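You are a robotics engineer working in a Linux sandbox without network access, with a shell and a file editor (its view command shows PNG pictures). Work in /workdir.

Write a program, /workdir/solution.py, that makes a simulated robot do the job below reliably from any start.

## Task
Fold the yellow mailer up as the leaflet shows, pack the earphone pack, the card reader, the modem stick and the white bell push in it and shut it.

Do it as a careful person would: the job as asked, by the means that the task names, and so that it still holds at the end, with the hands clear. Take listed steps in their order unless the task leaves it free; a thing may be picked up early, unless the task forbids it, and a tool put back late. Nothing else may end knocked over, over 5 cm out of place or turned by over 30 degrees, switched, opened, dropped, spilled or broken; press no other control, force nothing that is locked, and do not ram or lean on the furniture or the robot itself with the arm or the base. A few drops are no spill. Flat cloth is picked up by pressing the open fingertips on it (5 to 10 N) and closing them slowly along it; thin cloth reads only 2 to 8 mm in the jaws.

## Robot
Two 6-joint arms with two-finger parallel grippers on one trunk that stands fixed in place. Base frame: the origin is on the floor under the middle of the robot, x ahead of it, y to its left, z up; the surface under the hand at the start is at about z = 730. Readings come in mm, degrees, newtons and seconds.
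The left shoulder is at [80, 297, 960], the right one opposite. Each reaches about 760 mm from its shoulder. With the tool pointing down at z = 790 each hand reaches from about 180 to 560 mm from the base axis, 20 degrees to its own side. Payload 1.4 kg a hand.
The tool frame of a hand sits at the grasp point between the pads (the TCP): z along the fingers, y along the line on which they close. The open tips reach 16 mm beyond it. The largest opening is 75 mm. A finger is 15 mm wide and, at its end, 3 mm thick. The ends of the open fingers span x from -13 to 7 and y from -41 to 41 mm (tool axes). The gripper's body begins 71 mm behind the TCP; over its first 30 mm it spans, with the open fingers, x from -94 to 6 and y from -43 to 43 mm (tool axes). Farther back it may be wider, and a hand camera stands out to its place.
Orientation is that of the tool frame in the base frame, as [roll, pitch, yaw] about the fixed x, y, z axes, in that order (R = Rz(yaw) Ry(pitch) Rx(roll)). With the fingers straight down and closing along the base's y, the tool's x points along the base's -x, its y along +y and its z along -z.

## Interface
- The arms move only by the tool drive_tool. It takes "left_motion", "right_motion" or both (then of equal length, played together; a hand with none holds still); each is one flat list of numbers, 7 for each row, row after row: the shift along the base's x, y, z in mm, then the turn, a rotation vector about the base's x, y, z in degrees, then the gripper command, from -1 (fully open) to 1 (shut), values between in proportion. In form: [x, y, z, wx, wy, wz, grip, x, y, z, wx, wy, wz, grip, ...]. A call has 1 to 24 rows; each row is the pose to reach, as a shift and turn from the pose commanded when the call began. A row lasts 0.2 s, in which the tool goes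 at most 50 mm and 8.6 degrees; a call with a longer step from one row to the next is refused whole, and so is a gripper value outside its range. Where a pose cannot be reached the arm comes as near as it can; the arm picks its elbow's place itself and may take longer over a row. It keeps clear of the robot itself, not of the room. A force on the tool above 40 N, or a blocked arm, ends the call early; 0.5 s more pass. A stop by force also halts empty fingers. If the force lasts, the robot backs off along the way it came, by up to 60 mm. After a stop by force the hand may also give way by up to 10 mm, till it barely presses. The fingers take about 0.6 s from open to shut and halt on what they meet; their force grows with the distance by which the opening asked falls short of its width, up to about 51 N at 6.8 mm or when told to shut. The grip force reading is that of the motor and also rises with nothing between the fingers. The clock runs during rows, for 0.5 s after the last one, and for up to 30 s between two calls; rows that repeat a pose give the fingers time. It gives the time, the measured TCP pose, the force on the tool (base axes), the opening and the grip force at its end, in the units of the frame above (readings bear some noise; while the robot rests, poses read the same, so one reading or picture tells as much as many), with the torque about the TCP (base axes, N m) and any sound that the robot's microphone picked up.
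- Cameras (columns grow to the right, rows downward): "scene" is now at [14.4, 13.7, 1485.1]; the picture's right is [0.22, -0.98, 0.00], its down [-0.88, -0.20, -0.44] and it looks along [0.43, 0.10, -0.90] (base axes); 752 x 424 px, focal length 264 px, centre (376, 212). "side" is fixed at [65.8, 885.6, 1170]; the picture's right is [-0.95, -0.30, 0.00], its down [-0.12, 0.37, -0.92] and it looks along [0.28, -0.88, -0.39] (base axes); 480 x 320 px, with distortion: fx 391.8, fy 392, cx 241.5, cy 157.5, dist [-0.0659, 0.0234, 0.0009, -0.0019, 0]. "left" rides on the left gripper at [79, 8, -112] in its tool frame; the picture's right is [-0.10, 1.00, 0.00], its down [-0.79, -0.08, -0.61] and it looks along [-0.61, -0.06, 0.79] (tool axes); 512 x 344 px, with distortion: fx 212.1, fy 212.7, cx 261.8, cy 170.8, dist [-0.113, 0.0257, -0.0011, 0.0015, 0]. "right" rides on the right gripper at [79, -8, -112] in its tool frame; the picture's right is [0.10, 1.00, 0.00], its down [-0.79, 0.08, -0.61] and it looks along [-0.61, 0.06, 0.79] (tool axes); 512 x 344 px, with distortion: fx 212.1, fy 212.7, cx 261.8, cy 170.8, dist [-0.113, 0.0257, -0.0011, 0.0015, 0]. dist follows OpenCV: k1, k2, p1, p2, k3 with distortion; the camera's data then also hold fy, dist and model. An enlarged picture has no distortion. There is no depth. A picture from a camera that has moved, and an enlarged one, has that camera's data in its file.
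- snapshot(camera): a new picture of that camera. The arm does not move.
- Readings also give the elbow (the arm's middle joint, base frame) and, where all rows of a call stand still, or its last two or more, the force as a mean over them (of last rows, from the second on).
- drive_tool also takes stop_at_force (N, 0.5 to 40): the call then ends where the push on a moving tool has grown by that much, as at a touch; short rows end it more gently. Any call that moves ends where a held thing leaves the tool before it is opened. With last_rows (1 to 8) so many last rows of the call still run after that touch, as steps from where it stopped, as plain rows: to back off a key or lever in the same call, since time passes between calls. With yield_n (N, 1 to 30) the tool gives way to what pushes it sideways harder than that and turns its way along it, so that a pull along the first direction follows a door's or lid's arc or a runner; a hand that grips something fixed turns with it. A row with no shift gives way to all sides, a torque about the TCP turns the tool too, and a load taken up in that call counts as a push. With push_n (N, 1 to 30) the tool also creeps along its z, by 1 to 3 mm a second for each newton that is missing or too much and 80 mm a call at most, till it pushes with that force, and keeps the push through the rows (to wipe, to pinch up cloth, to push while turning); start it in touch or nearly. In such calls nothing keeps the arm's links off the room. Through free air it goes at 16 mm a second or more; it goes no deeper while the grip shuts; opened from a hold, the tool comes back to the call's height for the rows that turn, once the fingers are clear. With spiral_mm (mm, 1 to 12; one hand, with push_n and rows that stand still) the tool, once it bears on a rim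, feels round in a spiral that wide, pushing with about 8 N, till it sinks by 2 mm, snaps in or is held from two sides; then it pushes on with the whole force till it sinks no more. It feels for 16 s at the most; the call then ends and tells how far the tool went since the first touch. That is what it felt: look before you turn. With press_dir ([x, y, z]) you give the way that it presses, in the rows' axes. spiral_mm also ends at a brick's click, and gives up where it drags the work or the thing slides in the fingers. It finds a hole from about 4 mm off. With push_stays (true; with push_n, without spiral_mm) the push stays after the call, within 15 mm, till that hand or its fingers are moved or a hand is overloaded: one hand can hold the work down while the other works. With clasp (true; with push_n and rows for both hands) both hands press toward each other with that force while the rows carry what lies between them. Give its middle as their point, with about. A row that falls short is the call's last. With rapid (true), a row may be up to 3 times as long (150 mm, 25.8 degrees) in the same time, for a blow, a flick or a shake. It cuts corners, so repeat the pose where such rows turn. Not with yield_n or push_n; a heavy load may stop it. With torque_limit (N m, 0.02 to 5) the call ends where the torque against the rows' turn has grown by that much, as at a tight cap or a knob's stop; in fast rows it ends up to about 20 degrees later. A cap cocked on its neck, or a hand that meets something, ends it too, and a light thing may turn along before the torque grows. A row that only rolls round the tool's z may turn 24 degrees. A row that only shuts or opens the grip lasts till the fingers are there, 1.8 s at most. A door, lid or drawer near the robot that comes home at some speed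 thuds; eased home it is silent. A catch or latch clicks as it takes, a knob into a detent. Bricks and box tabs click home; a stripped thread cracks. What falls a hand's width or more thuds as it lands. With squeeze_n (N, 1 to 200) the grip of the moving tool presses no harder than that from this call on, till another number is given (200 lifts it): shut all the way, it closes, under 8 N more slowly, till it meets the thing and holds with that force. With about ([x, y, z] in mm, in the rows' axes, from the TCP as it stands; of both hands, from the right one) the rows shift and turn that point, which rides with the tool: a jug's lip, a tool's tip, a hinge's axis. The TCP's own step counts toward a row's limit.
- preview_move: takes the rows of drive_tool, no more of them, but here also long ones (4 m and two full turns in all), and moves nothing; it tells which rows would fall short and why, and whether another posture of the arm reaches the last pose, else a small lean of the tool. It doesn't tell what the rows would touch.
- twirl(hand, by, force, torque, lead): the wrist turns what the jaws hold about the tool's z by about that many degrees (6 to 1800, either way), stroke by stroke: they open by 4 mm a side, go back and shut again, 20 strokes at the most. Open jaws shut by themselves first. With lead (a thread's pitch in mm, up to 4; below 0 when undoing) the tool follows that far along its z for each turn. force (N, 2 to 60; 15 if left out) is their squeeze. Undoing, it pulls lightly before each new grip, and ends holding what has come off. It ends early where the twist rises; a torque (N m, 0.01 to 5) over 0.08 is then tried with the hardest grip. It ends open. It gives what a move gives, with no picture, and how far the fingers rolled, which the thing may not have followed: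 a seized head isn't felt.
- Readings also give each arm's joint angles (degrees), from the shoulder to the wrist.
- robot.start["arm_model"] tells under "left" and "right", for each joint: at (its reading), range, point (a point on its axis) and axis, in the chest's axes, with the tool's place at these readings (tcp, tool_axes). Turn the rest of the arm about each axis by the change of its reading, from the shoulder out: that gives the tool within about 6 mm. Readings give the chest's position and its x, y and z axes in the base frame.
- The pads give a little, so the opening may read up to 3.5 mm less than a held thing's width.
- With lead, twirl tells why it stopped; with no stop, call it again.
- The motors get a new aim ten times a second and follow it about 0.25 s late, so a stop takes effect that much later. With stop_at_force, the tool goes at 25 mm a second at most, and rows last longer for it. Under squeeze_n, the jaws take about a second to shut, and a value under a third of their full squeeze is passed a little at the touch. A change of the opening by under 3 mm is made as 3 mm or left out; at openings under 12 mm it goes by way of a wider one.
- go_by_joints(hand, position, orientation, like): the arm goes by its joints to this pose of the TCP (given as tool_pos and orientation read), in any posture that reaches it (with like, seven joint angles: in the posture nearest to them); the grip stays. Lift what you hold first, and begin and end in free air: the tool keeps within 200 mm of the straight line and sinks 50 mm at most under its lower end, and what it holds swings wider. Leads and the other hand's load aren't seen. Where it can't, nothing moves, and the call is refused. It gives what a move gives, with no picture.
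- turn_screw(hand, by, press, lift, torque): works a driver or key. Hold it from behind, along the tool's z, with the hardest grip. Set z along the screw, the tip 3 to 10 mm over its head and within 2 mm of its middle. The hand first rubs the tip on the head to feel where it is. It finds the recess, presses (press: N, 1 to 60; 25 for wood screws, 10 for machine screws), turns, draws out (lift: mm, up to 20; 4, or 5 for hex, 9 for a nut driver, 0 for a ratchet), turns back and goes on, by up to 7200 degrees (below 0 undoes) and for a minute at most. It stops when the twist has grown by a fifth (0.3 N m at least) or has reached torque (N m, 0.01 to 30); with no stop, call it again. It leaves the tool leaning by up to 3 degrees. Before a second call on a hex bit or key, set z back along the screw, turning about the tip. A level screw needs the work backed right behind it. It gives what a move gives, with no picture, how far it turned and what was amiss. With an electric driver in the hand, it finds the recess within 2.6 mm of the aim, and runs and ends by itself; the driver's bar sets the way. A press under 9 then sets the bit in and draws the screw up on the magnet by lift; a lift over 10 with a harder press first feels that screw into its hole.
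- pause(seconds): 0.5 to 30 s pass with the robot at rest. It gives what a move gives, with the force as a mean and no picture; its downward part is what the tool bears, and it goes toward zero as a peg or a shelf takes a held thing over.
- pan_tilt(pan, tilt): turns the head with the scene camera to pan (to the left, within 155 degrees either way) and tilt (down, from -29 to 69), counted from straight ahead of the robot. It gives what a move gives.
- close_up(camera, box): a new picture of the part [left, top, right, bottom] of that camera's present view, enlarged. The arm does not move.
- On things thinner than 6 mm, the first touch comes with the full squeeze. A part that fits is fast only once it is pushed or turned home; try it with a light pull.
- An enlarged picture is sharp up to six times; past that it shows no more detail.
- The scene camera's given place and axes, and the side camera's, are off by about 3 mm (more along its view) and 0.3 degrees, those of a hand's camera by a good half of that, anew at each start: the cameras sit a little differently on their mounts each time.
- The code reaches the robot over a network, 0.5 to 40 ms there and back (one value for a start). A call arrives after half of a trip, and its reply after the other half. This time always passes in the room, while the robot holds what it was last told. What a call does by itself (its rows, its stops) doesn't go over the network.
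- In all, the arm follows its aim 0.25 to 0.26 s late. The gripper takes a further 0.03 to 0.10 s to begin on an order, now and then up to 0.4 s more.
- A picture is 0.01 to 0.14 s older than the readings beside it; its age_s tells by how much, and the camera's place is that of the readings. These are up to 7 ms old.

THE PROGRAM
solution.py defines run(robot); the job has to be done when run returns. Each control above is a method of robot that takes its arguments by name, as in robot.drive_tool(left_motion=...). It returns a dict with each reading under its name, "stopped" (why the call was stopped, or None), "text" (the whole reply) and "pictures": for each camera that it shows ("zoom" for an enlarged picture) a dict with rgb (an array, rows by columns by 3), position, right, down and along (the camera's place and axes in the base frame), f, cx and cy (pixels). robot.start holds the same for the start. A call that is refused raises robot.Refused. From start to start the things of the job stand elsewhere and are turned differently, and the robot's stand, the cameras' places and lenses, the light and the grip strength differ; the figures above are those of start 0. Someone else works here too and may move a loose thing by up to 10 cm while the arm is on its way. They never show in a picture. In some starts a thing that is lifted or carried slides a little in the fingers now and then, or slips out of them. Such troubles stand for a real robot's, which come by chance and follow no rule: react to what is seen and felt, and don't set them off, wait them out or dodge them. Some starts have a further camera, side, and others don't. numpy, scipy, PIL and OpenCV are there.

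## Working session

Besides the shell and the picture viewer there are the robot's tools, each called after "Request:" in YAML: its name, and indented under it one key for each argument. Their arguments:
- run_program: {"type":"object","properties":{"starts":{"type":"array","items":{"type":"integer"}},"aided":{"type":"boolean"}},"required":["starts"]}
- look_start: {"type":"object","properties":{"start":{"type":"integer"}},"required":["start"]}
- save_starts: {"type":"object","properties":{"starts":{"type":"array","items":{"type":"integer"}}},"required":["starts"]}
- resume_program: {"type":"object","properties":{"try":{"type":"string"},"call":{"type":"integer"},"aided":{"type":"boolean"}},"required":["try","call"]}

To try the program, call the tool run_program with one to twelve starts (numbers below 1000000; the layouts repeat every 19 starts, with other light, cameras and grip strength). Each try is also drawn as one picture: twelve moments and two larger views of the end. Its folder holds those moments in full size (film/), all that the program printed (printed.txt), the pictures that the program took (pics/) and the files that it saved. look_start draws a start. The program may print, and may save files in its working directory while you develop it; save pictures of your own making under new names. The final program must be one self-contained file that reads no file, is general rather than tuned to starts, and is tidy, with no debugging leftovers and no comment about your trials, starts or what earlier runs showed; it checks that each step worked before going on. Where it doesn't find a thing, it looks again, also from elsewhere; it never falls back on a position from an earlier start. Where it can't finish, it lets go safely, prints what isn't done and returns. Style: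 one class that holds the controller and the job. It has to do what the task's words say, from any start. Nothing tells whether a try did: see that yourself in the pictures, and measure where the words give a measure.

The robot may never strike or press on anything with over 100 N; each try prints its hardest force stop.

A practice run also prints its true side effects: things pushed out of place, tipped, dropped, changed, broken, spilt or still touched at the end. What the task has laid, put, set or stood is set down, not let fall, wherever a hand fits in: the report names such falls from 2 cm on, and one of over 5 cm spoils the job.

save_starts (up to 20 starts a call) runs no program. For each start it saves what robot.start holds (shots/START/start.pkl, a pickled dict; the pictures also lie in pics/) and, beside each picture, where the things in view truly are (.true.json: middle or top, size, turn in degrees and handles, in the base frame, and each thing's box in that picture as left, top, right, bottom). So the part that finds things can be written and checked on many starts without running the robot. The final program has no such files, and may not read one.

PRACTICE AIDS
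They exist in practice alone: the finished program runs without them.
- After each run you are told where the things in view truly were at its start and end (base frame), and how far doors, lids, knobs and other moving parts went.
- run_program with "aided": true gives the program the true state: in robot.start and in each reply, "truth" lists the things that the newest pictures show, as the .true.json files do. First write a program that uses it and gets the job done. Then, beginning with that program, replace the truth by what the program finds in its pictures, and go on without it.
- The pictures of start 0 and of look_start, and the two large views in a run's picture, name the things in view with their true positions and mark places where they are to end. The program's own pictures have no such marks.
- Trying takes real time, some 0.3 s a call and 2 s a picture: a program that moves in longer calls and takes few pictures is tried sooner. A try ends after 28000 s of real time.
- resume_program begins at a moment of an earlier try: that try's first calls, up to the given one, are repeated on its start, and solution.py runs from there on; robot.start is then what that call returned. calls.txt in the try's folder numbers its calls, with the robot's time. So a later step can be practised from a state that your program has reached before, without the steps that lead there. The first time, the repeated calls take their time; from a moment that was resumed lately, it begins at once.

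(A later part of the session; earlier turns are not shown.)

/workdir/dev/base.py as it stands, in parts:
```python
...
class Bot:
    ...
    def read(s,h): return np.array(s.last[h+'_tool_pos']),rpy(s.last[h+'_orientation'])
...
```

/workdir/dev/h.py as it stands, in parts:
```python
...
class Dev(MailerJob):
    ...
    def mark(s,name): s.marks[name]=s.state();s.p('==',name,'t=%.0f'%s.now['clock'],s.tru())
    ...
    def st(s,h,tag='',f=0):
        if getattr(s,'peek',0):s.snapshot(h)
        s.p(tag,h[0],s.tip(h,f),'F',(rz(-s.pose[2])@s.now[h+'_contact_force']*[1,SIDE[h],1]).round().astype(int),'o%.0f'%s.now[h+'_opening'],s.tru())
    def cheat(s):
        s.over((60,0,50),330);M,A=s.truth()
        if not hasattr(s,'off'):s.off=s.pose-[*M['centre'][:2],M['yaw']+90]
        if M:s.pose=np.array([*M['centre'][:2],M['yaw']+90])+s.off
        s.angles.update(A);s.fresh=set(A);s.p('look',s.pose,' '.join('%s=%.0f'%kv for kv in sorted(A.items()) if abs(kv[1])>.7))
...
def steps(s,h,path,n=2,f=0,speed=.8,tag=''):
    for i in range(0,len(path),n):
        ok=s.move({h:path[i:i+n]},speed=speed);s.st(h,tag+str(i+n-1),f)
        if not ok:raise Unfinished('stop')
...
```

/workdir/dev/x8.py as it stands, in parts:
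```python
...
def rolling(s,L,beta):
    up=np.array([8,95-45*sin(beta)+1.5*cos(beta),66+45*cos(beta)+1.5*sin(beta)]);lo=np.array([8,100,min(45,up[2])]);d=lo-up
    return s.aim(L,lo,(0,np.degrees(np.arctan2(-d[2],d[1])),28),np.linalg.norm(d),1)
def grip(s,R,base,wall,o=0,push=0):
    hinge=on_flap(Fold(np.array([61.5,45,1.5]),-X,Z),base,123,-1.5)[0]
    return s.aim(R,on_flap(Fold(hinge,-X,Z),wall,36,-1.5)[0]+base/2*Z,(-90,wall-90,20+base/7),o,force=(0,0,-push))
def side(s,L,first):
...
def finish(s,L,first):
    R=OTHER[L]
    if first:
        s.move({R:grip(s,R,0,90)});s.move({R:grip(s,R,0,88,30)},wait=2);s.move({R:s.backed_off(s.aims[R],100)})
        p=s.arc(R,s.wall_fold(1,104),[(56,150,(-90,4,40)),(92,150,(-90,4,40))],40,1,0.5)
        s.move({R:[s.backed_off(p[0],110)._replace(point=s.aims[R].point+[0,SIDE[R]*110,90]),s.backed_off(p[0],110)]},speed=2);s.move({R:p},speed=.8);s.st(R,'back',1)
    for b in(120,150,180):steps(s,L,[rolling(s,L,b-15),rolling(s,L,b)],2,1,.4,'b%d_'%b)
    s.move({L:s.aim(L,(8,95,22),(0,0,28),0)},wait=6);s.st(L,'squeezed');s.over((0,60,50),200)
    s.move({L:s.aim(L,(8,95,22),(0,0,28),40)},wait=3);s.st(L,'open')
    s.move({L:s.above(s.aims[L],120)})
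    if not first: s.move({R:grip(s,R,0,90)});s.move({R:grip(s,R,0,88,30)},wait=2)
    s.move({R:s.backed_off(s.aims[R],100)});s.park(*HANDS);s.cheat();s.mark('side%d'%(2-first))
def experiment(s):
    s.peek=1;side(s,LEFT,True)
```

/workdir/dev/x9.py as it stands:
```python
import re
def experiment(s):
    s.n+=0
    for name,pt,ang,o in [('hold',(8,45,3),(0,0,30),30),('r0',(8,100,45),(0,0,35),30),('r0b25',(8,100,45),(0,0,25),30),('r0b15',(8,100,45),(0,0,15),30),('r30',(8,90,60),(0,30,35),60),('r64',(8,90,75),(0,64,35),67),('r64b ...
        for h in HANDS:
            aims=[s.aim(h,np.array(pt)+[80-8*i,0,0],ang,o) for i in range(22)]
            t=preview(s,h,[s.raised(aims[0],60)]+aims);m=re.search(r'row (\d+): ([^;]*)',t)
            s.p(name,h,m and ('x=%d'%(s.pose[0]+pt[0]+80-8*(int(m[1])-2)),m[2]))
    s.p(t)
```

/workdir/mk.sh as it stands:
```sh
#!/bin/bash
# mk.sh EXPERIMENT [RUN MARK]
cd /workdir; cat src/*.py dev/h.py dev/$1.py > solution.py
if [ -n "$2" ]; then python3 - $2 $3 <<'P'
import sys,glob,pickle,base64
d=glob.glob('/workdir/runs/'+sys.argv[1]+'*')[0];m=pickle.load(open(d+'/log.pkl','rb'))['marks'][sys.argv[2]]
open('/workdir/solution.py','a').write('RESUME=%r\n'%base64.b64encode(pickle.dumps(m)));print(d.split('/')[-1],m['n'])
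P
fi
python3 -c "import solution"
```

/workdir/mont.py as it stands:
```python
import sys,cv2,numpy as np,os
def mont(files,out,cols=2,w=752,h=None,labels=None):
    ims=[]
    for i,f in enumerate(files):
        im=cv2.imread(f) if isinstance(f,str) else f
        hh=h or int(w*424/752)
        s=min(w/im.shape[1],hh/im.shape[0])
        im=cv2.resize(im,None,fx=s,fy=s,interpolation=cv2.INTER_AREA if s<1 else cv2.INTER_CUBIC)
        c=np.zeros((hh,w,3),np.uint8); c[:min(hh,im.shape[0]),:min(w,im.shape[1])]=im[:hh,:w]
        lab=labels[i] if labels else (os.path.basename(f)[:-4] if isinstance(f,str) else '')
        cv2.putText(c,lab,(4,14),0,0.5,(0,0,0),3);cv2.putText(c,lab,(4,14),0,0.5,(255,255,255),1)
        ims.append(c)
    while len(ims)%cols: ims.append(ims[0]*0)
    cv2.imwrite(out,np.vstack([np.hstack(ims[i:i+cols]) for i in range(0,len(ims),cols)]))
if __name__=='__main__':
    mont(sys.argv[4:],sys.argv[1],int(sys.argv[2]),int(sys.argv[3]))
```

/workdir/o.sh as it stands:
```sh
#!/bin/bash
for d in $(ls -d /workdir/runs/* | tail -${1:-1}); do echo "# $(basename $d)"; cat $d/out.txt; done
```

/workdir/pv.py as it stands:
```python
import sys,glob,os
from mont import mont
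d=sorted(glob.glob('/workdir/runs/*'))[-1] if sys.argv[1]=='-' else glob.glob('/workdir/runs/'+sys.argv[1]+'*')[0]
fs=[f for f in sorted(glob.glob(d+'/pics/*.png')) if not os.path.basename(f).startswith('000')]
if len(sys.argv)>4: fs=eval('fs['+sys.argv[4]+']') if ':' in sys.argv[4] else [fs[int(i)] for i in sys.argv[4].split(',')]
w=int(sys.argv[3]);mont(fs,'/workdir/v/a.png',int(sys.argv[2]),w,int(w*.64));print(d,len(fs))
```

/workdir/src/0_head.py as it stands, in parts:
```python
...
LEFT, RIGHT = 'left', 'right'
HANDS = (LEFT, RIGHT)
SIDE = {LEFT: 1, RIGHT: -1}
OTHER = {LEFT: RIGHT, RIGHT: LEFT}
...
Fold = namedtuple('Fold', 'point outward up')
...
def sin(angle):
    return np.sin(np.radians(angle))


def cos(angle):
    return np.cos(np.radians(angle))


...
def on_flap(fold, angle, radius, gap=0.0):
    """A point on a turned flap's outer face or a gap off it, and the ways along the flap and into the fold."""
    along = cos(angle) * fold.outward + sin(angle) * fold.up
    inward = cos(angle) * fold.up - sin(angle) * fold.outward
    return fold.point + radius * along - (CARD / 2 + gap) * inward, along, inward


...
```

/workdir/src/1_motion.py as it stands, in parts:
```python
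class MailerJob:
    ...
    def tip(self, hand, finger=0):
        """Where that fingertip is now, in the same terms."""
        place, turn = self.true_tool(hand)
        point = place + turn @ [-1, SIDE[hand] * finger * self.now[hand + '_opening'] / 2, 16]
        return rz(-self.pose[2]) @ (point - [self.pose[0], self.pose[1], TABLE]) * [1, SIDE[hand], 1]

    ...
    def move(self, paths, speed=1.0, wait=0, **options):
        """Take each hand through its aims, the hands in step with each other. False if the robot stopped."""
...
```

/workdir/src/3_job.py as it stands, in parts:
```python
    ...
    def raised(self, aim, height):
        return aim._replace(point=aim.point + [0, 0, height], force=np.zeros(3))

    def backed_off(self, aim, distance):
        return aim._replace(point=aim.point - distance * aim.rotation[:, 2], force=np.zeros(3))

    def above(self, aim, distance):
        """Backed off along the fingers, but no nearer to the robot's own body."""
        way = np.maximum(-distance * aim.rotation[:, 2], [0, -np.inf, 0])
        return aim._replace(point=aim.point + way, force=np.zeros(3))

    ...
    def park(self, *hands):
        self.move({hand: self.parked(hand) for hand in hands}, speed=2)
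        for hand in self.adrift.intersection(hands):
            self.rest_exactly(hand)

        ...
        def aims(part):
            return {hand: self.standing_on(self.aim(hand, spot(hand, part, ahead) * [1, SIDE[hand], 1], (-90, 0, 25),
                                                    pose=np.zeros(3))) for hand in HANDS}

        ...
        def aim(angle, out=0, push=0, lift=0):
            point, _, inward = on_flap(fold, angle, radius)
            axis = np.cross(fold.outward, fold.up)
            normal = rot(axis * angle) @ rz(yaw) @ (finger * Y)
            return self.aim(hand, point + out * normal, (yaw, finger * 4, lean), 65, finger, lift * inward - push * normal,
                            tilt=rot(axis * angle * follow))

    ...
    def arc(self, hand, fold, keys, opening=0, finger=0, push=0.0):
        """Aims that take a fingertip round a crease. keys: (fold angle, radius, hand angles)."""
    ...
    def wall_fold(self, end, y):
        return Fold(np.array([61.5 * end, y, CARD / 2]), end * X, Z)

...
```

View /workdir/v/a.png

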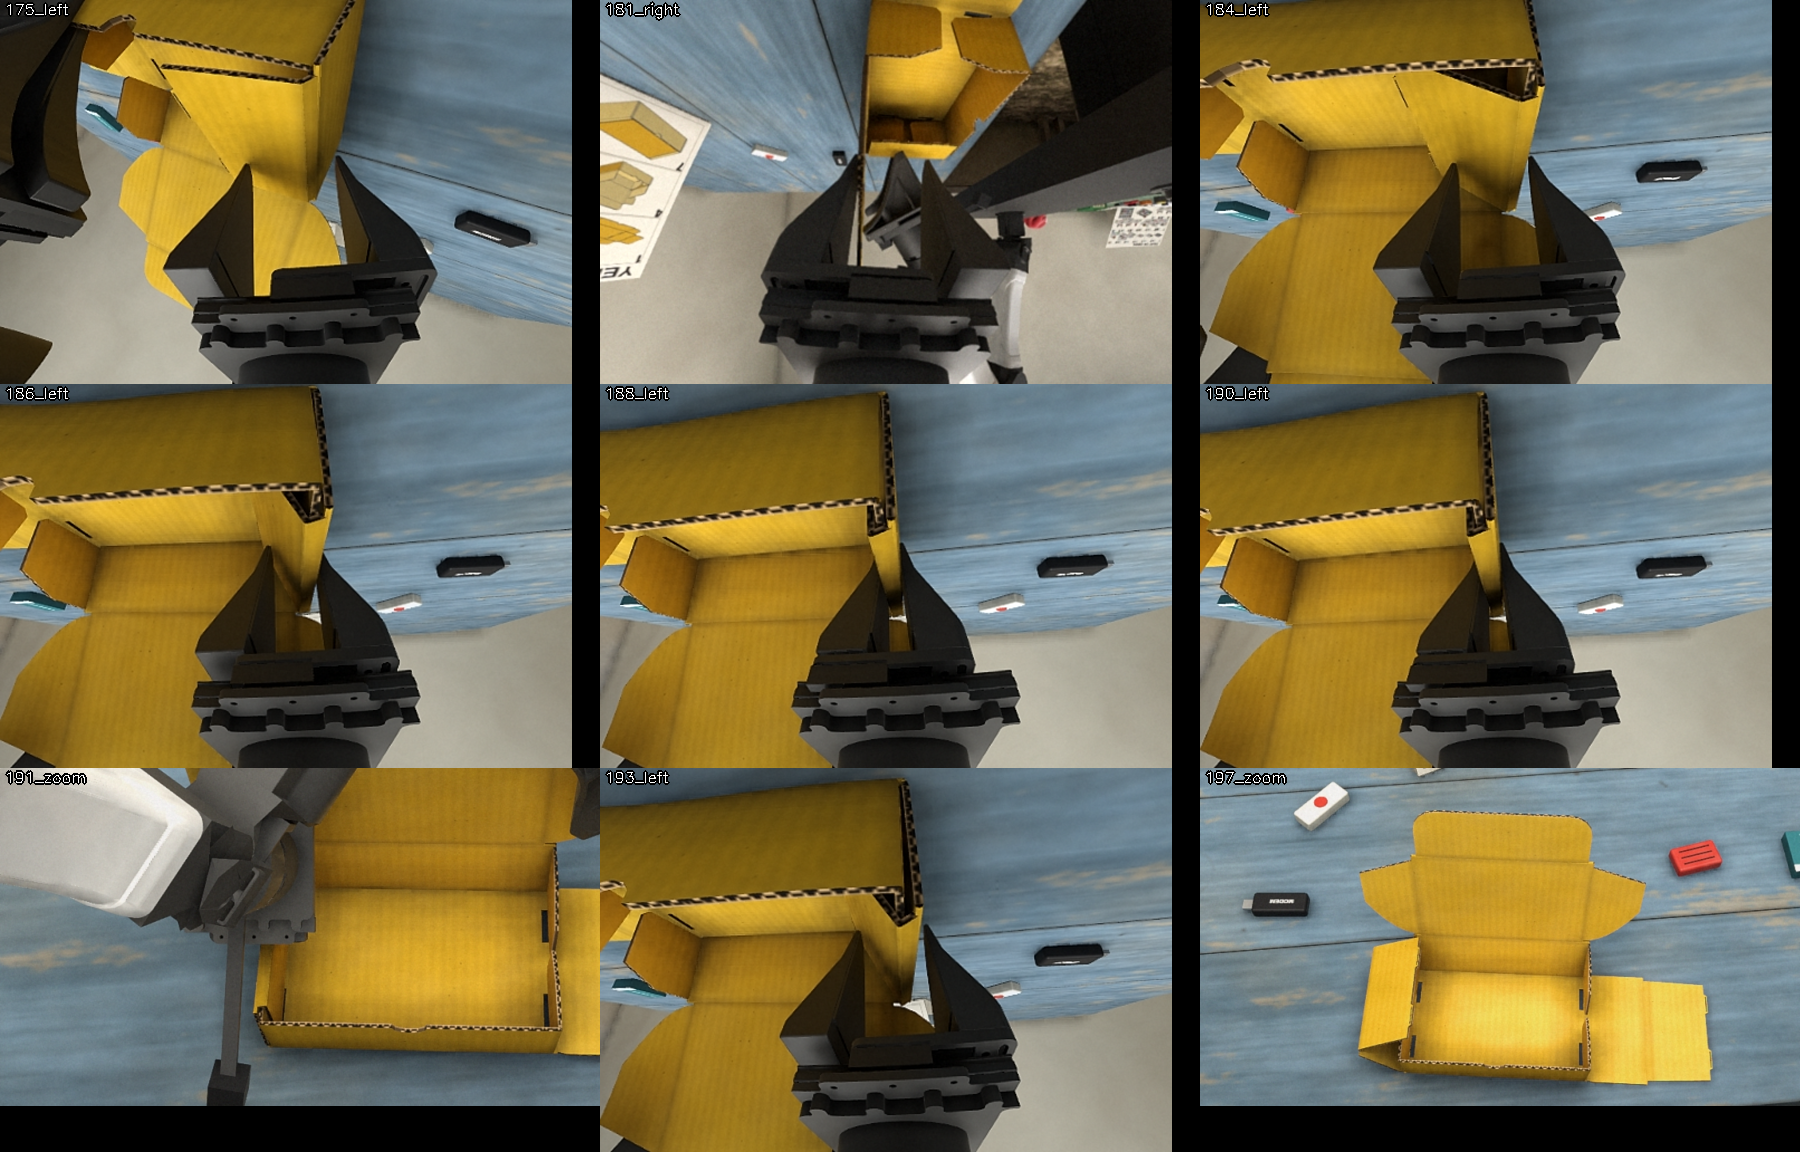

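```bash
cd /workdir
python3 - <<'E'
p='/workdir/dev/x8.py';t=open(p).read()
t=t.replace("s.st(R,'back',1)\n","""s.st(R,'back',1)
        s.move({R:p[::-1][:2]});s.move({R:s.backed_off(s.aims[R],70)})
        e=lambda z,o,f=0:s.aim(R,(0,95,z),(-90,0,0),o,force=(0,0,-f))
        s.move({R:[s.aim(R,(10,210,150),(-90,0,10),75),s.aim(R,(0,120,110),(-90,0,0),75),e(80,75)]},speed=1.5);s.st(R,'over ears')
        s.move({R:e(65,75,5)},speed=.4);s.st(R,'on ears')
        s.move({R:[e(63,64,7),e(61,54,9),e(58,42,10)]},speed=.3,wait=2);s.st(R,'ears')
""")
t=t.replace("s.peek=1;side(s,LEFT,True)","s.peek=1;s.mute=('ear',);finish(s,LEFT,True)")
open(p,'w').write(t)
E
./mk.sh x8 038_start6 b90
```

```text
038_start6 142
```

Request:
resume_program:
  try: "038_start6"
  call: 142
  aided: true

```text
start 6: the program ran to its end; ended at 270 s after 15 calls; force stops 0; side effects: spares box right back ear is still touched; spares box left inner is still touched; spares box flap is still touched; picture: runs/039_start6/film.png
truly, at the start (base frame, mm): yellow mailer middle [389.0, -10.0, 731.0], turned -91.0 degrees; earphone pack middle [549.0, -370.0, 738.0], turned 3.0 degrees; yellow mailer inside top [393.0, -11.0, 733.0], turned -91.0 degrees; card reader middle [543.0, -234.0, 738.0], turned -74.0 degrees; modem stick middle [475.0, 277.0, 738.0], turned 90.0 degrees; white bell push middle [624.0, 239.0, 739.0], turned 139.0 degrees; yellow mailer right wall top middle [384.0, -175.0, 731.0], turned to 0.0 degrees (shut 90.0, open 0.0); yellow mailer right inner wall middle [384.0, -210.0, 731.0], turned to 0.0 degrees (shut 90.0, open 0.0); yellow mailer right outer wall middle [385.0, -140.0, 731.0], turned to 0.0 degrees (shut 90.0, open 0.0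); yellow mailer right front ear middle [294.0, -130.0, 731.0], turned to -0.0 degrees (shut 90.0, open 0.0); yellow mailer right back ear middle [477.0, -135.0, 731.0], turned to 0.0 degrees (shut 90.0, open 0.0); yellow mailer front wall middle [296.0, -8.0, 731.0], turned to 0.0 degrees (shut 90.0, open 0.0); yellow mailer back wall middle [482.0, -13.0, 731.0], turned to -0.0 degrees (shut 90.0, open 0.0); yellow mailer right lid wing middle [571.0, -126.0, 731.0], turned to 0.0 degrees (shut 90.0, open 0.0); yellow mailer lid middle [573.0, -15.0, 731.0], turned to -0.0 degrees (shut 90.0, open 0.0); yellow mailer left front ear middle [300.0, 114.0, 731.0], turned to -0.0 degrees (shut 90.0, open 0.0)
truly, at the end (base frame, mm): yellow mailer middle [345.0, -5.0, 732.0], turned -92.0 degrees; earphone pack middle [549.0, -370.0, 738.0], turned 3.0 degrees; yellow mailer inside top [349.0, -5.0, 733.0], turned -92.0 degrees; card reader middle [543.0, -234.0, 738.0], turned -74.0 degrees; modem stick middle [475.0, 277.0, 738.0], turned 90.0 degrees; white bell push middle [624.0, 239.0, 739.0], turned 139.0 degrees; yellow mailer left wall top middle [349.0, 90.0, 796.0], turned to 61.2 degrees (shut 90.0, open 0.0); yellow mailer left inner wall middle [348.0, 59.0, 785.0], turned to 53.0 degrees (shut 90.0, open 0.0); yellow mailer left outer wall middle [349.0, 93.0, 763.0], turned to 90.4 degrees (shut 90.0, open 0.0); yellow mailer left back ear middle [383.0, 88.0, 761.0], turned to 90.9 degrees (shut 90.0, open 0.0); yellow mailer right back ear middle [374.0, -103.0, 761.0], turned to 86.4 degrees (shut 90.0, open 0.0); yellow mailer left front ear middle [311.0, 91.0, 765.0], turned to 92.7 degrees (shut 90.0, open 0.0); yellow mailer right front ear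 middle [302.0, -97.0, 765.0], turned to 92.2 degrees (shut 90.0, open 0.0); yellow mailer right lid wing middle [410.0, -118.0, 855.0], turned to 0.2 degrees (shut 90.0, open 0.0); yellow mailer right outer wall middle [339.0, -134.0, 732.0], turned to 0.1 degrees (shut 90.0, open 0.0); yellow mailer left lid wing middle [420.0, 103.0, 855.0], turned to 1.4 degrees (shut 90.0, open 0.0)
truly, parts that move: yellow mailer right wall top turns from 90 (shut) to 0 (open) degrees: 0 at the start, -0.1 to 0 on the way, -0.1 at the end; yellow mailer right inner wall turns from 90 (shut) to 0 (open) degrees: 0 at the start, 0 to 0.1 on the way, 0.1 at the end; yellow mailer right outer wall turns from 90 (shut) to 0 (open) degrees: 0 at the start, 0 to 2.2 on the way, 0.1 at the end; yellow mailer right front ear turns from 90 (shut) to 0 (open) degrees: -0 at the start, -0 to 92.3 on the way, 92.2 at the end; yellow mailer right back ear turns from 90 (shut) to 0 (open) degrees: 0 at the start, 0 to 89.6 on the way, 86.4 at the end; yellow mailer front wall turns from 90 (shut) to 0 (open) degrees: 0 at the start, 0 to 91.3 on the way, 81.7 at the end; yellow mailer back wall turns from 90 (shut) to 0 (open) degrees: -0 at the start, -0 to 87.5 on the way, 80.4 at the end; yellow mailer right lid wing turns from 90 (shut) to 0 (open) degrees: 0 at the start, 0 to 0.2 on the way, 0.2 at the end
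```

```bash
cd /workdir && ./o.sh && python3 pv.py - 3 600 -10:-1
```

```text
# 039_start6
148 back r [ 59.  104.4 150.5] F [ 7  0 -1] o40 M[345, -5, 731],-2,t0 ba=88 lin=49 lou=90 lto=36 lwi=1 li=2
152 over ears r [-0.  96.1 79.4] F [-4  5  0] o75 M[345, -5, 731],-2,t0 lin=48 lou=90 lto=37 lwi=1
154 on ears r [-4.1 97.6 63. ] F [-1 -1  8] o74 M[345, -5, 732],-2,t0 lin=48 lou=90 lto=37 lwi=1
156 ears r [-2.4 97.7 57.3] F [-1  0 12] o42 M[345, -5, 732],-2,t0 lin=48 lou=90 lto=37 lwi=1
157 STOP None ['row 10 (row 10: the arm would meet the other arm; short by 1.0 mm and 4.0 degrees)']
157 UNFINISHED stop
157 end t=270 real=39
/workdir/runs/039_start6 4
```

View /workdir/v/a.png

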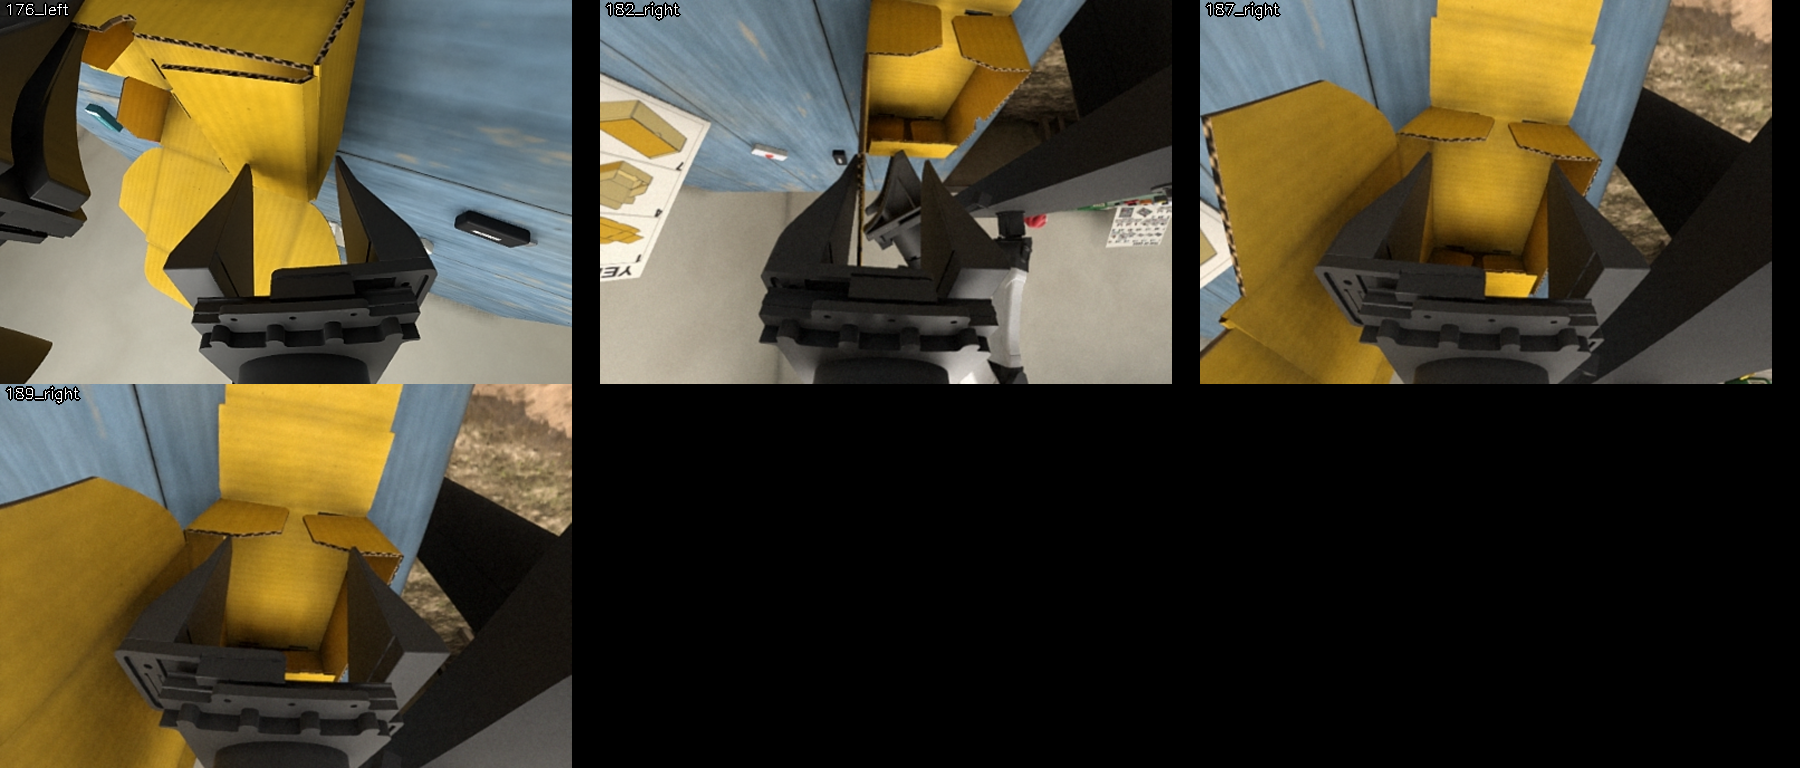

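```bash
cd /workdir && python3 - <<'E'
p='/workdir/dev/x8.py';t=open(p).read()
a=t.index("        s.move({R:p[::-1][:2]})");b=t.index("    for b in(120,150,180)")
t=t[:a]+t[b:]
a=t.index("    for b in(120,150,180)");b=t.index("    s.move({L:s.above(s.aims[L],120)})")
t=t[:a]+'''    for b in(120,150,170):steps(s,L,[rolling(s,L,b-15),rolling(s,L,b)],2,1,.4,'b%d_'%b)
    dy=s.tip(L,1)[1]-100;seat=lambda z,o,f=0:s.aim(L,(42,100+dy,z),(0,0,50),o,1,(0,0,-f))
    s.move({L:seat(30,15)},speed=.5);s.st(L,'lean',1)
    for f in(10,22):s.move({L:seat(16,15,f)},speed=.4,wait=6);s.st(L,'press',1)
    s.move({L:s.aim(L,(42,95+dy,16),(0,0,50),0,0,(0,0,-22))},wait=8);s.st(L,'squeezed')
    s.move({L:s.aim(L,(42,95+dy,25),(0,0,50),0)},wait=2);s.move({L:s.aim(L,(42,95+dy,25),(0,0,50),40)},wait=3);s.st(L,'open')
'''+t[b:]
t=t.replace("(92,150,(-90,4,40))","(93,150,(-90,4,40))")
open(p,'w').write(t)
E
./mk.sh x8 038_start6 b90
```

```text
038_start6 142
```

Request:
resume_program:
  try: "038_start6"
  call: 142
  aided: true

```text
start 6: the program ran to its end; ended at 282 s after 27 calls; force stops 0; side effects: none; picture: runs/040_start6/film.png
truly, at the start (base frame, mm): yellow mailer middle [389.0, -10.0, 731.0], turned -91.0 degrees; earphone pack middle [549.0, -370.0, 738.0], turned 3.0 degrees; yellow mailer inside top [393.0, -11.0, 733.0], turned -91.0 degrees; card reader middle [543.0, -234.0, 738.0], turned -74.0 degrees; modem stick middle [475.0, 277.0, 738.0], turned 90.0 degrees; white bell push middle [624.0, 239.0, 739.0], turned 139.0 degrees; yellow mailer right wall top middle [384.0, -175.0, 731.0], turned to 0.0 degrees (shut 90.0, open 0.0); yellow mailer right inner wall middle [384.0, -210.0, 731.0], turned to 0.0 degrees (shut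 90.0, open 0.0); yellow mailer right outer wall middle [385.0, -140.0, 731.0], turned to 0.0 degrees (shut 90.0, open 0.0); yellow mailer right front ear middle [294.0, -130.0, 731.0], turned to -0.0 degrees (shut 90.0, open 0.0); yellow mailer right back ear middle [477.0, -135.0, 731.0], turned to 0.0 degrees (shut 90.0, open 0.0); yellow mailer front wall middle [296.0, -8.0, 731.0], turned to 0.0 degrees (shut 90.0, open 0.0); yellow mailer back wall middle [482.0, -13.0, 731.0], turned to -0.0 degrees (shut 90.0, open 0.0); yellow mailer right lid wing middle [571.0, -126.0, 731.0], turned to 0.0 degrees (shut 90.0, open 0.0); yellow mailer lid middle [573.0, -15.0, 731.0], turned to -0.0 degrees (shut 90.0, open 0.0); yellow mailer left front ear middle [300.0, 114.0, 731.0], turned to -0.0 degrees (shut 90.0, open 0.0)
truly, at the end (base frame, mm): yellow mailer middle [357.0, 6.0, 731.0], turned -98.0 degrees; earphone pack middle [549.0, -370.0, 738.0], turned 3.0 degrees; yellow mailer inside top [361.0, 5.0, 733.0], turned -98.0 degrees; card reader middle [543.0, -234.0, 738.0], turned -74.0 degrees; modem stick middle [475.0, 277.0, 738.0], turned 90.0 degrees; white bell push middle [624.0, 239.0, 739.0], turned 139.0 degrees; yellow mailer right inner wall middle [330.0, -191.0, 732.0], turned to 0.1 degrees (shut 90.0, open 0.0); yellow mailer right wall top middle [335.0, -157.0, 732.0], turned to -0.1 degrees (shut 90.0, open 0.0); yellow mailer right lid wing middle [399.0, -111.0, 855.0], turned to 1.5 degrees (shut 90.0, open 0.0); yellow mailer left lid wing middle [429.0, 108.0, 855.0], turned to 1.0 degrees (shut 90.0, open 0.0); yellow mailer left wall top middle [370.0, 101.0, 796.0], turned to 64.9 degrees (shut 90.0, open 0.0); yellow mailer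 right outer wall middle [340.0, -123.0, 732.0], turned to 0.4 degrees (shut 90.0, open 0.0); yellow mailer left front ear middle [332.0, 105.0, 765.0], turned to 89.5 degrees (shut 90.0, open 0.0); yellow mailer left outer wall middle [370.0, 104.0, 763.0], turned to 89.4 degrees (shut 90.0, open 0.0); yellow mailer right front ear middle [307.0, -82.0, 765.0], turned to 91.8 degrees (shut 90.0, open 0.0); yellow mailer right back ear middle [377.0, -93.0, 761.0], turned to 89.2 degrees (shut 90.0, open 0.0)
truly, parts that move: yellow mailer right wall top turns from 90 (shut) to 0 (open) degrees: 0 at the start, -0.1 to 0 on the way, -0.1 at the end; yellow mailer right inner wall turns from 90 (shut) to 0 (open) degrees: 0 at the start, 0 to 0.1 on the way, 0.1 at the end; yellow mailer right outer wall turns from 90 (shut) to 0 (open) degrees: 0 at the start, 0 to 0.5 on the way, 0.4 at the end; yellow mailer right front ear turns from 90 (shut) to 0 (open) degrees: -0 at the start, -0 to 92.2 on the way, 91.8 at the end; yellow mailer right back ear turns from 90 (shut) to 0 (open) degrees: 0 at the start, 0 to 89.2 on the way, 89.2 at the end; yellow mailer front wall turns from 90 (shut) to 0 (open) degrees: 0 at the start, 0 to 91.3 on the way, 82.5 at the end; yellow mailer back wall turns from 90 (shut) to 0 (open) degrees: -0 at the start, -0 to 91.3 on the way, 91.2 at the end; yellow mailer right lid wing turns from 90 (shut) to 0 (open) degrees: 0 at the start, 0 to 1.5 on the way, 1.5 at the end
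```

```bash
cd /workdir && ./o.sh && python3 pv.py - 3 600 -6:
```

```text
# 040_start6
148 back r [ 56.9 105.  150.6] F [7 0 0] o40 M[345, -4, 731],-3,t0 ba=88 lin=49 lou=90 lto=37 lwi=1 li=2
150 b120_1 l [16.6 93.5 50.9] F [-5  4  3] o46 M[344, -4, 731],-4,t0 ba=87 fr=82 lin=54 lou=90 lto=66 lwi=1
152 b150_1 l [17.5 89.2 36.7] F [-1 -2  4] o27 M[343, -6, 731],-4,t0 ba=86 fr=82 lin=82 lou=90 lto=71 lwi=1 li=1
154 b170_1 l [16.3 88.  30. ] F [ 0 -4  8] o14 M[342, -7, 731],-4,t0 ba=86 lin=102 lou=90 lto=72 lwi=1 li=1
156 lean l [37.3 88.3 27.7] F [-1  1  4] o13 M[359, -5, 732],-5,t0 ba=91 lin=108 lou=90 lto=68 lwi=1 li=2
158 press l [37.7 90.6 21.9] F [-7  4 27] o14 M[358, -4, 731],-5,t0 ba=91 lin=107 lou=90 lto=70 lwi=1 li=2
160 press l [34.4 92.7 17.6] F [-6  6 36] o14 M[359, -4, 731],-5,t0 ba=91 lin=107 lou=90 lto=70 lwi=1 li=2
162 squeezed l [35.5 87.2 17.5] F [-6  3 33] o9 M[360, -6, 731],-4,t0 ba=91 lin=110 lou=90 lto=70 lwi=1 li=4 rwi=1
165 open l [43.6 81.7 26. ] F [ 0  0 -2] o40 M[361, 2, 731],-5,t0 ba=91 fr=83 lin=88 lou=90 lto=66 lwi=1 li=1 rwi=2
169 look [358.9   3.6  -8.6] back=91 front=82 left back ear=90 left front ear=90 left inner=65 left outer=89 left top=65 left wing=1 right back ear=89 right front ear=92 right wing=2
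169 == side1 t=282 M[357, 6, 731],-8,t0 lou=89 lto=65 lwi=1 rwi=2
169 end t=282 real=79
/workdir/runs/040_start6 6
```

View /workdir/v/a.png

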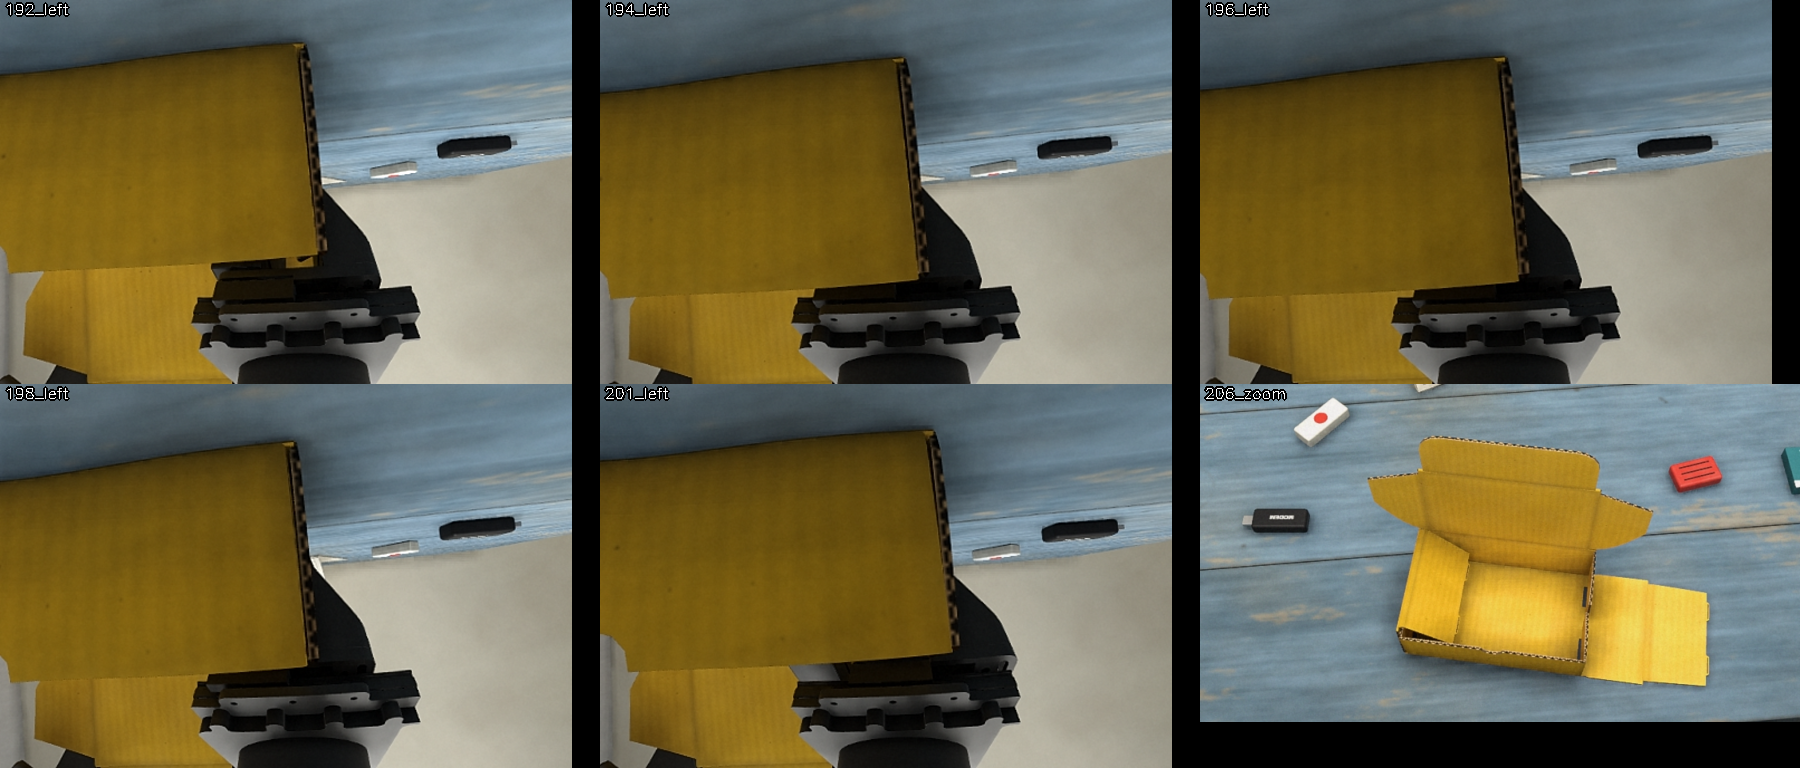

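```bash
cd /workdir
python3 - <<'E'
p='/workdir/dev/x8.py';t=open(p).read()
t=t[:t.index('def experiment')]
open('/workdir/dev/x8.py','w').write(t)
open('/workdir/dev/x9.py','w').write(t+'''def experiment(s):
    s.peek=1;s.mute=('ear',);L,R=LEFT,RIGHT;w=82
    g=grip(s,R,0,w,30);s.move({R:[s.above(g,130),s.backed_off(g,50)]},speed=2);s.move({R:g});s.move({R:grip(s,R,0,w)},wait=4)
    s.move({R:grip(s,R,0,91,0,10)},speed=.5);s.st(R,'front')
    a=rolling(s,L,120)._replace(opening=60,shift=30);a=a._replace(point=a.point+[0,5,0]);s.move({L:[s.above(a,130),s.above(a,50),a]},speed=1.5)
    for b in(135,165,180):steps(s,L,[rolling(s,L,b-15),rolling(s,L,b)],2,1,.4,'b%d_'%b)
    s.move({L:s.aim(L,(8,95,22),(0,0,28),0)},wait=6);s.st(L,'squeezed')
    s.move({L:s.aim(L,(8,95,22),(0,0,28),40)},wait=3);s.st(L,'open')
    s.move({L:s.above(s.aims[L],120)})
    s.move({R:grip(s,R,0,90)});s.move({R:grip(s,R,0,88,30)},wait=2)
    s.move({R:s.backed_off(s.aims[R],100)});s.park(*HANDS);s.cheat();s.mark('side1')
''')
E
./mk.sh x9 040_start6 side1
```

```text
040_start6 169
```

Request:
resume_program:
  try: "040_start6"
  call: 169
  aided: true

```text
start 6: the program ran to its end; ended at 291 s after 6 calls; force stops 1, the hardest at 58 N; side effects: spares box front is still touched; spares box left inner is still touched; picture: runs/041_start6/film.png
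truly, at the start (base frame, mm): yellow mailer middle [389.0, -10.0, 731.0], turned -91.0 degrees; earphone pack middle [549.0, -370.0, 738.0], turned 3.0 degrees; yellow mailer inside top [393.0, -11.0, 733.0], turned -91.0 degrees; card reader middle [543.0, -234.0, 738.0], turned -74.0 degrees; modem stick middle [475.0, 277.0, 738.0], turned 90.0 degrees; white bell push middle [624.0, 239.0, 739.0], turned 139.0 degrees; yellow mailer right wall top middle [384.0, -175.0, 731.0], turned to 0.0 degrees (shut 90.0, open 0.0); yellow mailer right inner wall middle [384.0, -210.0, 731.0], turned to 0.0 degrees (shut 90.0, open 0.0); yellow mailer right outer wall middle [385.0, -140.0, 731.0], turned to 0.0 degrees (shut 90.0, open 0.0); yellow mailer right front ear middle [294.0, -130.0, 731.0], turned to -0.0 degrees (shut 90.0, open 0.0); yellow mailer right back ear middle [477.0, -135.0, 731.0], turned to 0.0 degrees (shut 90.0, open 0.0); yellow mailer front wall middle [296.0, -8.0, 731.0], turned to 0.0 degrees (shut 90.0, open 0.0); yellow mailer back wall middle [482.0, -13.0, 731.0], turned to -0.0 degrees (shut 90.0, open 0.0); yellow mailer right lid wing middle [571.0, -126.0, 731.0], turned to 0.0 degrees (shut 90.0, open 0.0); yellow mailer lid middle [573.0, -15.0, 731.0], turned to -0.0 degrees (shut 90.0, open 0.0); yellow mailer left front ear middle [300.0, 114.0, 731.0], turned to -0.0 degrees (shut 90.0, open 0.0)
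truly, at the end (base frame, mm): yellow mailer middle [358.0, 6.0, 731.0], turned -98.0 degrees; earphone pack middle [549.0, -370.0, 738.0], turned 3.0 degrees; yellow mailer inside top [362.0, 5.0, 733.0], turned -98.0 degrees; card reader middle [543.0, -234.0, 738.0], turned -74.0 degrees; modem stick middle [475.0, 277.0, 738.0], turned 90.0 degrees; white bell push middle [624.0, 239.0, 739.0], turned 139.0 degrees; yellow mailer left inner wall middle [375.0, 118.0, 793.0], turned to 69.4 degrees (shut 90.0, open 0.0); yellow mailer right front ear middle [311.0, -82.0, 761.0], turned to 91.8 degrees (shut 90.0, open 0.0); yellow mailer front wall middle [298.0, 15.0, 763.0], turned to 90.6 degrees (shut 90.0, open 0.0); yellow mailer left front ear middle [339.0, 106.0, 761.0], turned to 87.7 degrees (shut 90.0, open 0.0); yellow mailer left back ear middle [413.0, 98.0, 766.0], turned to 81.6 degrees (shut 90.0, open 0.0); yellow mailer left wall top middle [379.0, 147.0, 779.0], turned to 47.1 degrees (shut 90.0, open 0.0); yellow mailer left outer wall middle [376.0, 125.0, 754.0], turned to 44.7 degrees (shut 90.0, open 0.0); yellow mailer left lid wing middle [458.0, 103.0, 853.0], turned to 1.0 degrees (shut 90.0, open 0.0); yellow mailer right back ear middle [384.0, -95.0, 766.0], turned to 89.2 degrees (shut 90.0, open 0.0); yellow mailer right outer wall middle [339.0, -123.0, 732.0], turned to 0.4 degrees (shut 90.0, open 0.0)
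truly, parts that move: yellow mailer right wall top turns from 90 (shut) to 0 (open) degrees: 0 at the start, -0.1 to 0 on the way, -0.1 at the end; yellow mailer right inner wall turns from 90 (shut) to 0 (open) degrees: 0 at the start, 0 to 0.1 on the way, 0.1 at the end; yellow mailer right outer wall turns from 90 (shut) to 0 (open) degrees: 0 at the start, 0 to 0.5 on the way, 0.4 at the end; yellow mailer right front ear turns from 90 (shut) to 0 (open) degrees: -0 at the start, -0 to 92.2 on the way, 91.8 at the end; yellow mailer right back ear turns from 90 (shut) to 0 (open) degrees: 0 at the start, 0 to 89.2 on the way, 89.2 at the end; yellow mailer front wall turns from 90 (shut) to 0 (open) degrees: 0 at the start, 0 to 91.3 on the way, 90.6 at the end; yellow mailer back wall turns from 90 (shut) to 0 (open) degrees: -0 at the start, -0 to 91.3 on the way, 78.3 at the end; yellow mailer right lid wing turns from 90 (shut) to 0 (open) degrees: 0 at the start, 0 to 1.5 on the way, 1.5 at the end
```

```bash
cd /workdir && ./o.sh && python3 pv.py - 3 600 -6:
```

```text
# 041_start6
174 front r [-59.9  44.3  38.4] F [-4  2 12] o2 M[358, 6, 732],-8,t0 ba=78 fr=91 rwi=2
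175 STOP stopped in row 10 (left hand): the force on the tool passed its limit at 58 N (the readings are from after the stop); the commanded pose is now the measured one []
175 UNFINISHED stop
175 end t=291 real=24
/workdir/runs/041_start6 2
```

```bash
cd /workdir && cat > dev/x8.py <<'E'
SIDEF=Fold(np.array([0,98.2,1.5]),Y,Z)
def under(s,L,ang,r,o,a=58):
    k=np.clip((ang-20)/60,0,1)
    return s.aim(L,on_flap(SIDEF,ang,r,3)[0]+(8+28*k)*X,(0,a,28+22*k),o,-1)
def rolling(s,L,beta,f=0):
    up=np.array([36,95-45*sin(beta)+1.5*cos(beta),66+45*cos(beta)+1.5*sin(beta)]);lo=np.array([36,100,min(45,up[2])]);d=lo-up
    return s.aim(L,lo,(0,np.degrees(np.arctan2(-d[2],d[1])),50),np.linalg.norm(d),1,(0,0,-f))
def grip(s,R,base,wall,o=0,push=0):
    hinge=on_flap(Fold(np.array([61.5,45,1.5]),-X,Z),base,123,-1.5)[0]
    return s.aim(R,on_flap(Fold(hinge,-X,Z),wall,36,-1.5)[0]+base/2*Z,(-90,wall-90,20+base/7),o,force=(0,0,-push))
def take_front(s,R,w):
    g=grip(s,R,0,w,30);s.move({R:[s.above(g,130),s.backed_off(g,50)]},speed=2);s.move({R:g});s.move({R:grip(s,R,0,w)},wait=4)
def leave_front(s,R):
    s.move({R:grip(s,R,0,88)});s.move({R:grip(s,R,0,88,30)},wait=2);s.move({R:s.backed_off(s.aims[R],100)})
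def side(s,L,first):
    R=OTHER[L];take_front(s,R,s.angles['front'])
    s.move({R:[grip(s,R,0,86),grip(s,R,10,92),grip(s,R,20,100)]},speed=.7);s.st(R,'lifted');s.mute=('ear',)
    s.move({L:[s.raised(under(s,L,8,155,0),80),under(s,L,8,155,0)]},speed=1.5)
    s.move({L:under(s,L,11,117,0)});s.st(L,'under')
    s.move({L:[under(s,L,15,116,0),under(s,L,20,114,0)],R:[grip(s,R,10,92),grip(s,R,0,90,0,10)]},speed=.7);s.st(L,'down')
    s.move({L:[under(s,L,*k) for k in [(40,112,10),(60,110,35,60),(80,108,60,64),(92,108,67,64)]]},speed=.8)
    s.move({L:[rolling(s,L,b,b/30) for b in(30,45,60,75,90)]},speed=.5);s.st(L,'b90',1);s.mark('b90')
    finish(s,L,first)
def finish(s,L,first):
    R=OTHER[L]
    if first:
        leave_front(s,R)
        p=s.arc(R,s.wall_fold(1,104),[(56,150,(-90,4,40)),(93,150,(-90,4,40))],40,1,0.5)
        via=s.backed_off(p[0],110)._replace(point=s.aims[R].point+[0,SIDE[R]*110,90])
        s.move({R:[via,s.backed_off(p[0],110)]},speed=2);s.move({R:p},speed=.8);s.st(R,'back',1)
    s.move({L:[rolling(s,L,b,3) for b in range(105,171,13)]},speed=.4);s.st(L,'b170',1)
    seat=lambda o,f,z=22:s.aim(L,(36,95,z),(0,0,50),o,0,(0,0,-f))
    if first:
        s.move({L:seat(0,5)},wait=6,squeeze_n=14);s.st(L,'clamp')
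        s.move({R:[p[-2],s.backed_off(p[-2],110),via]},speed=1.5);s.st(L,'left back');s.mark('clamped')
        take_front(s,R,82);s.move({R:grip(s,R,0,92,0,8)},speed=.4,wait=3);s.st(L,'front')
    s.move({L:seat(0,20)},speed=.4,wait=5);s.st(L,'press')
    s.move({L:seat(0,20)},wait=6,squeeze_n=200);s.st(L,'squeezed')
    s.move({L:seat(0,0,25)},wait=2);s.move({L:seat(40,0,25)},wait=3);s.st(L,'open')
    s.move({L:s.above(s.aims[L],120)});leave_front(s,R)
    s.park(*HANDS);s.cheat();s.mark('side%d'%(2-first))
E
cp dev/x8.py dev/x9.py; cat >> dev/x9.py <<'E'
def experiment(s):
    s.peek=1;side(s,LEFT,True)
E
./mk.sh x9 031_start6 ears2
```

```text
031_start6 129
```

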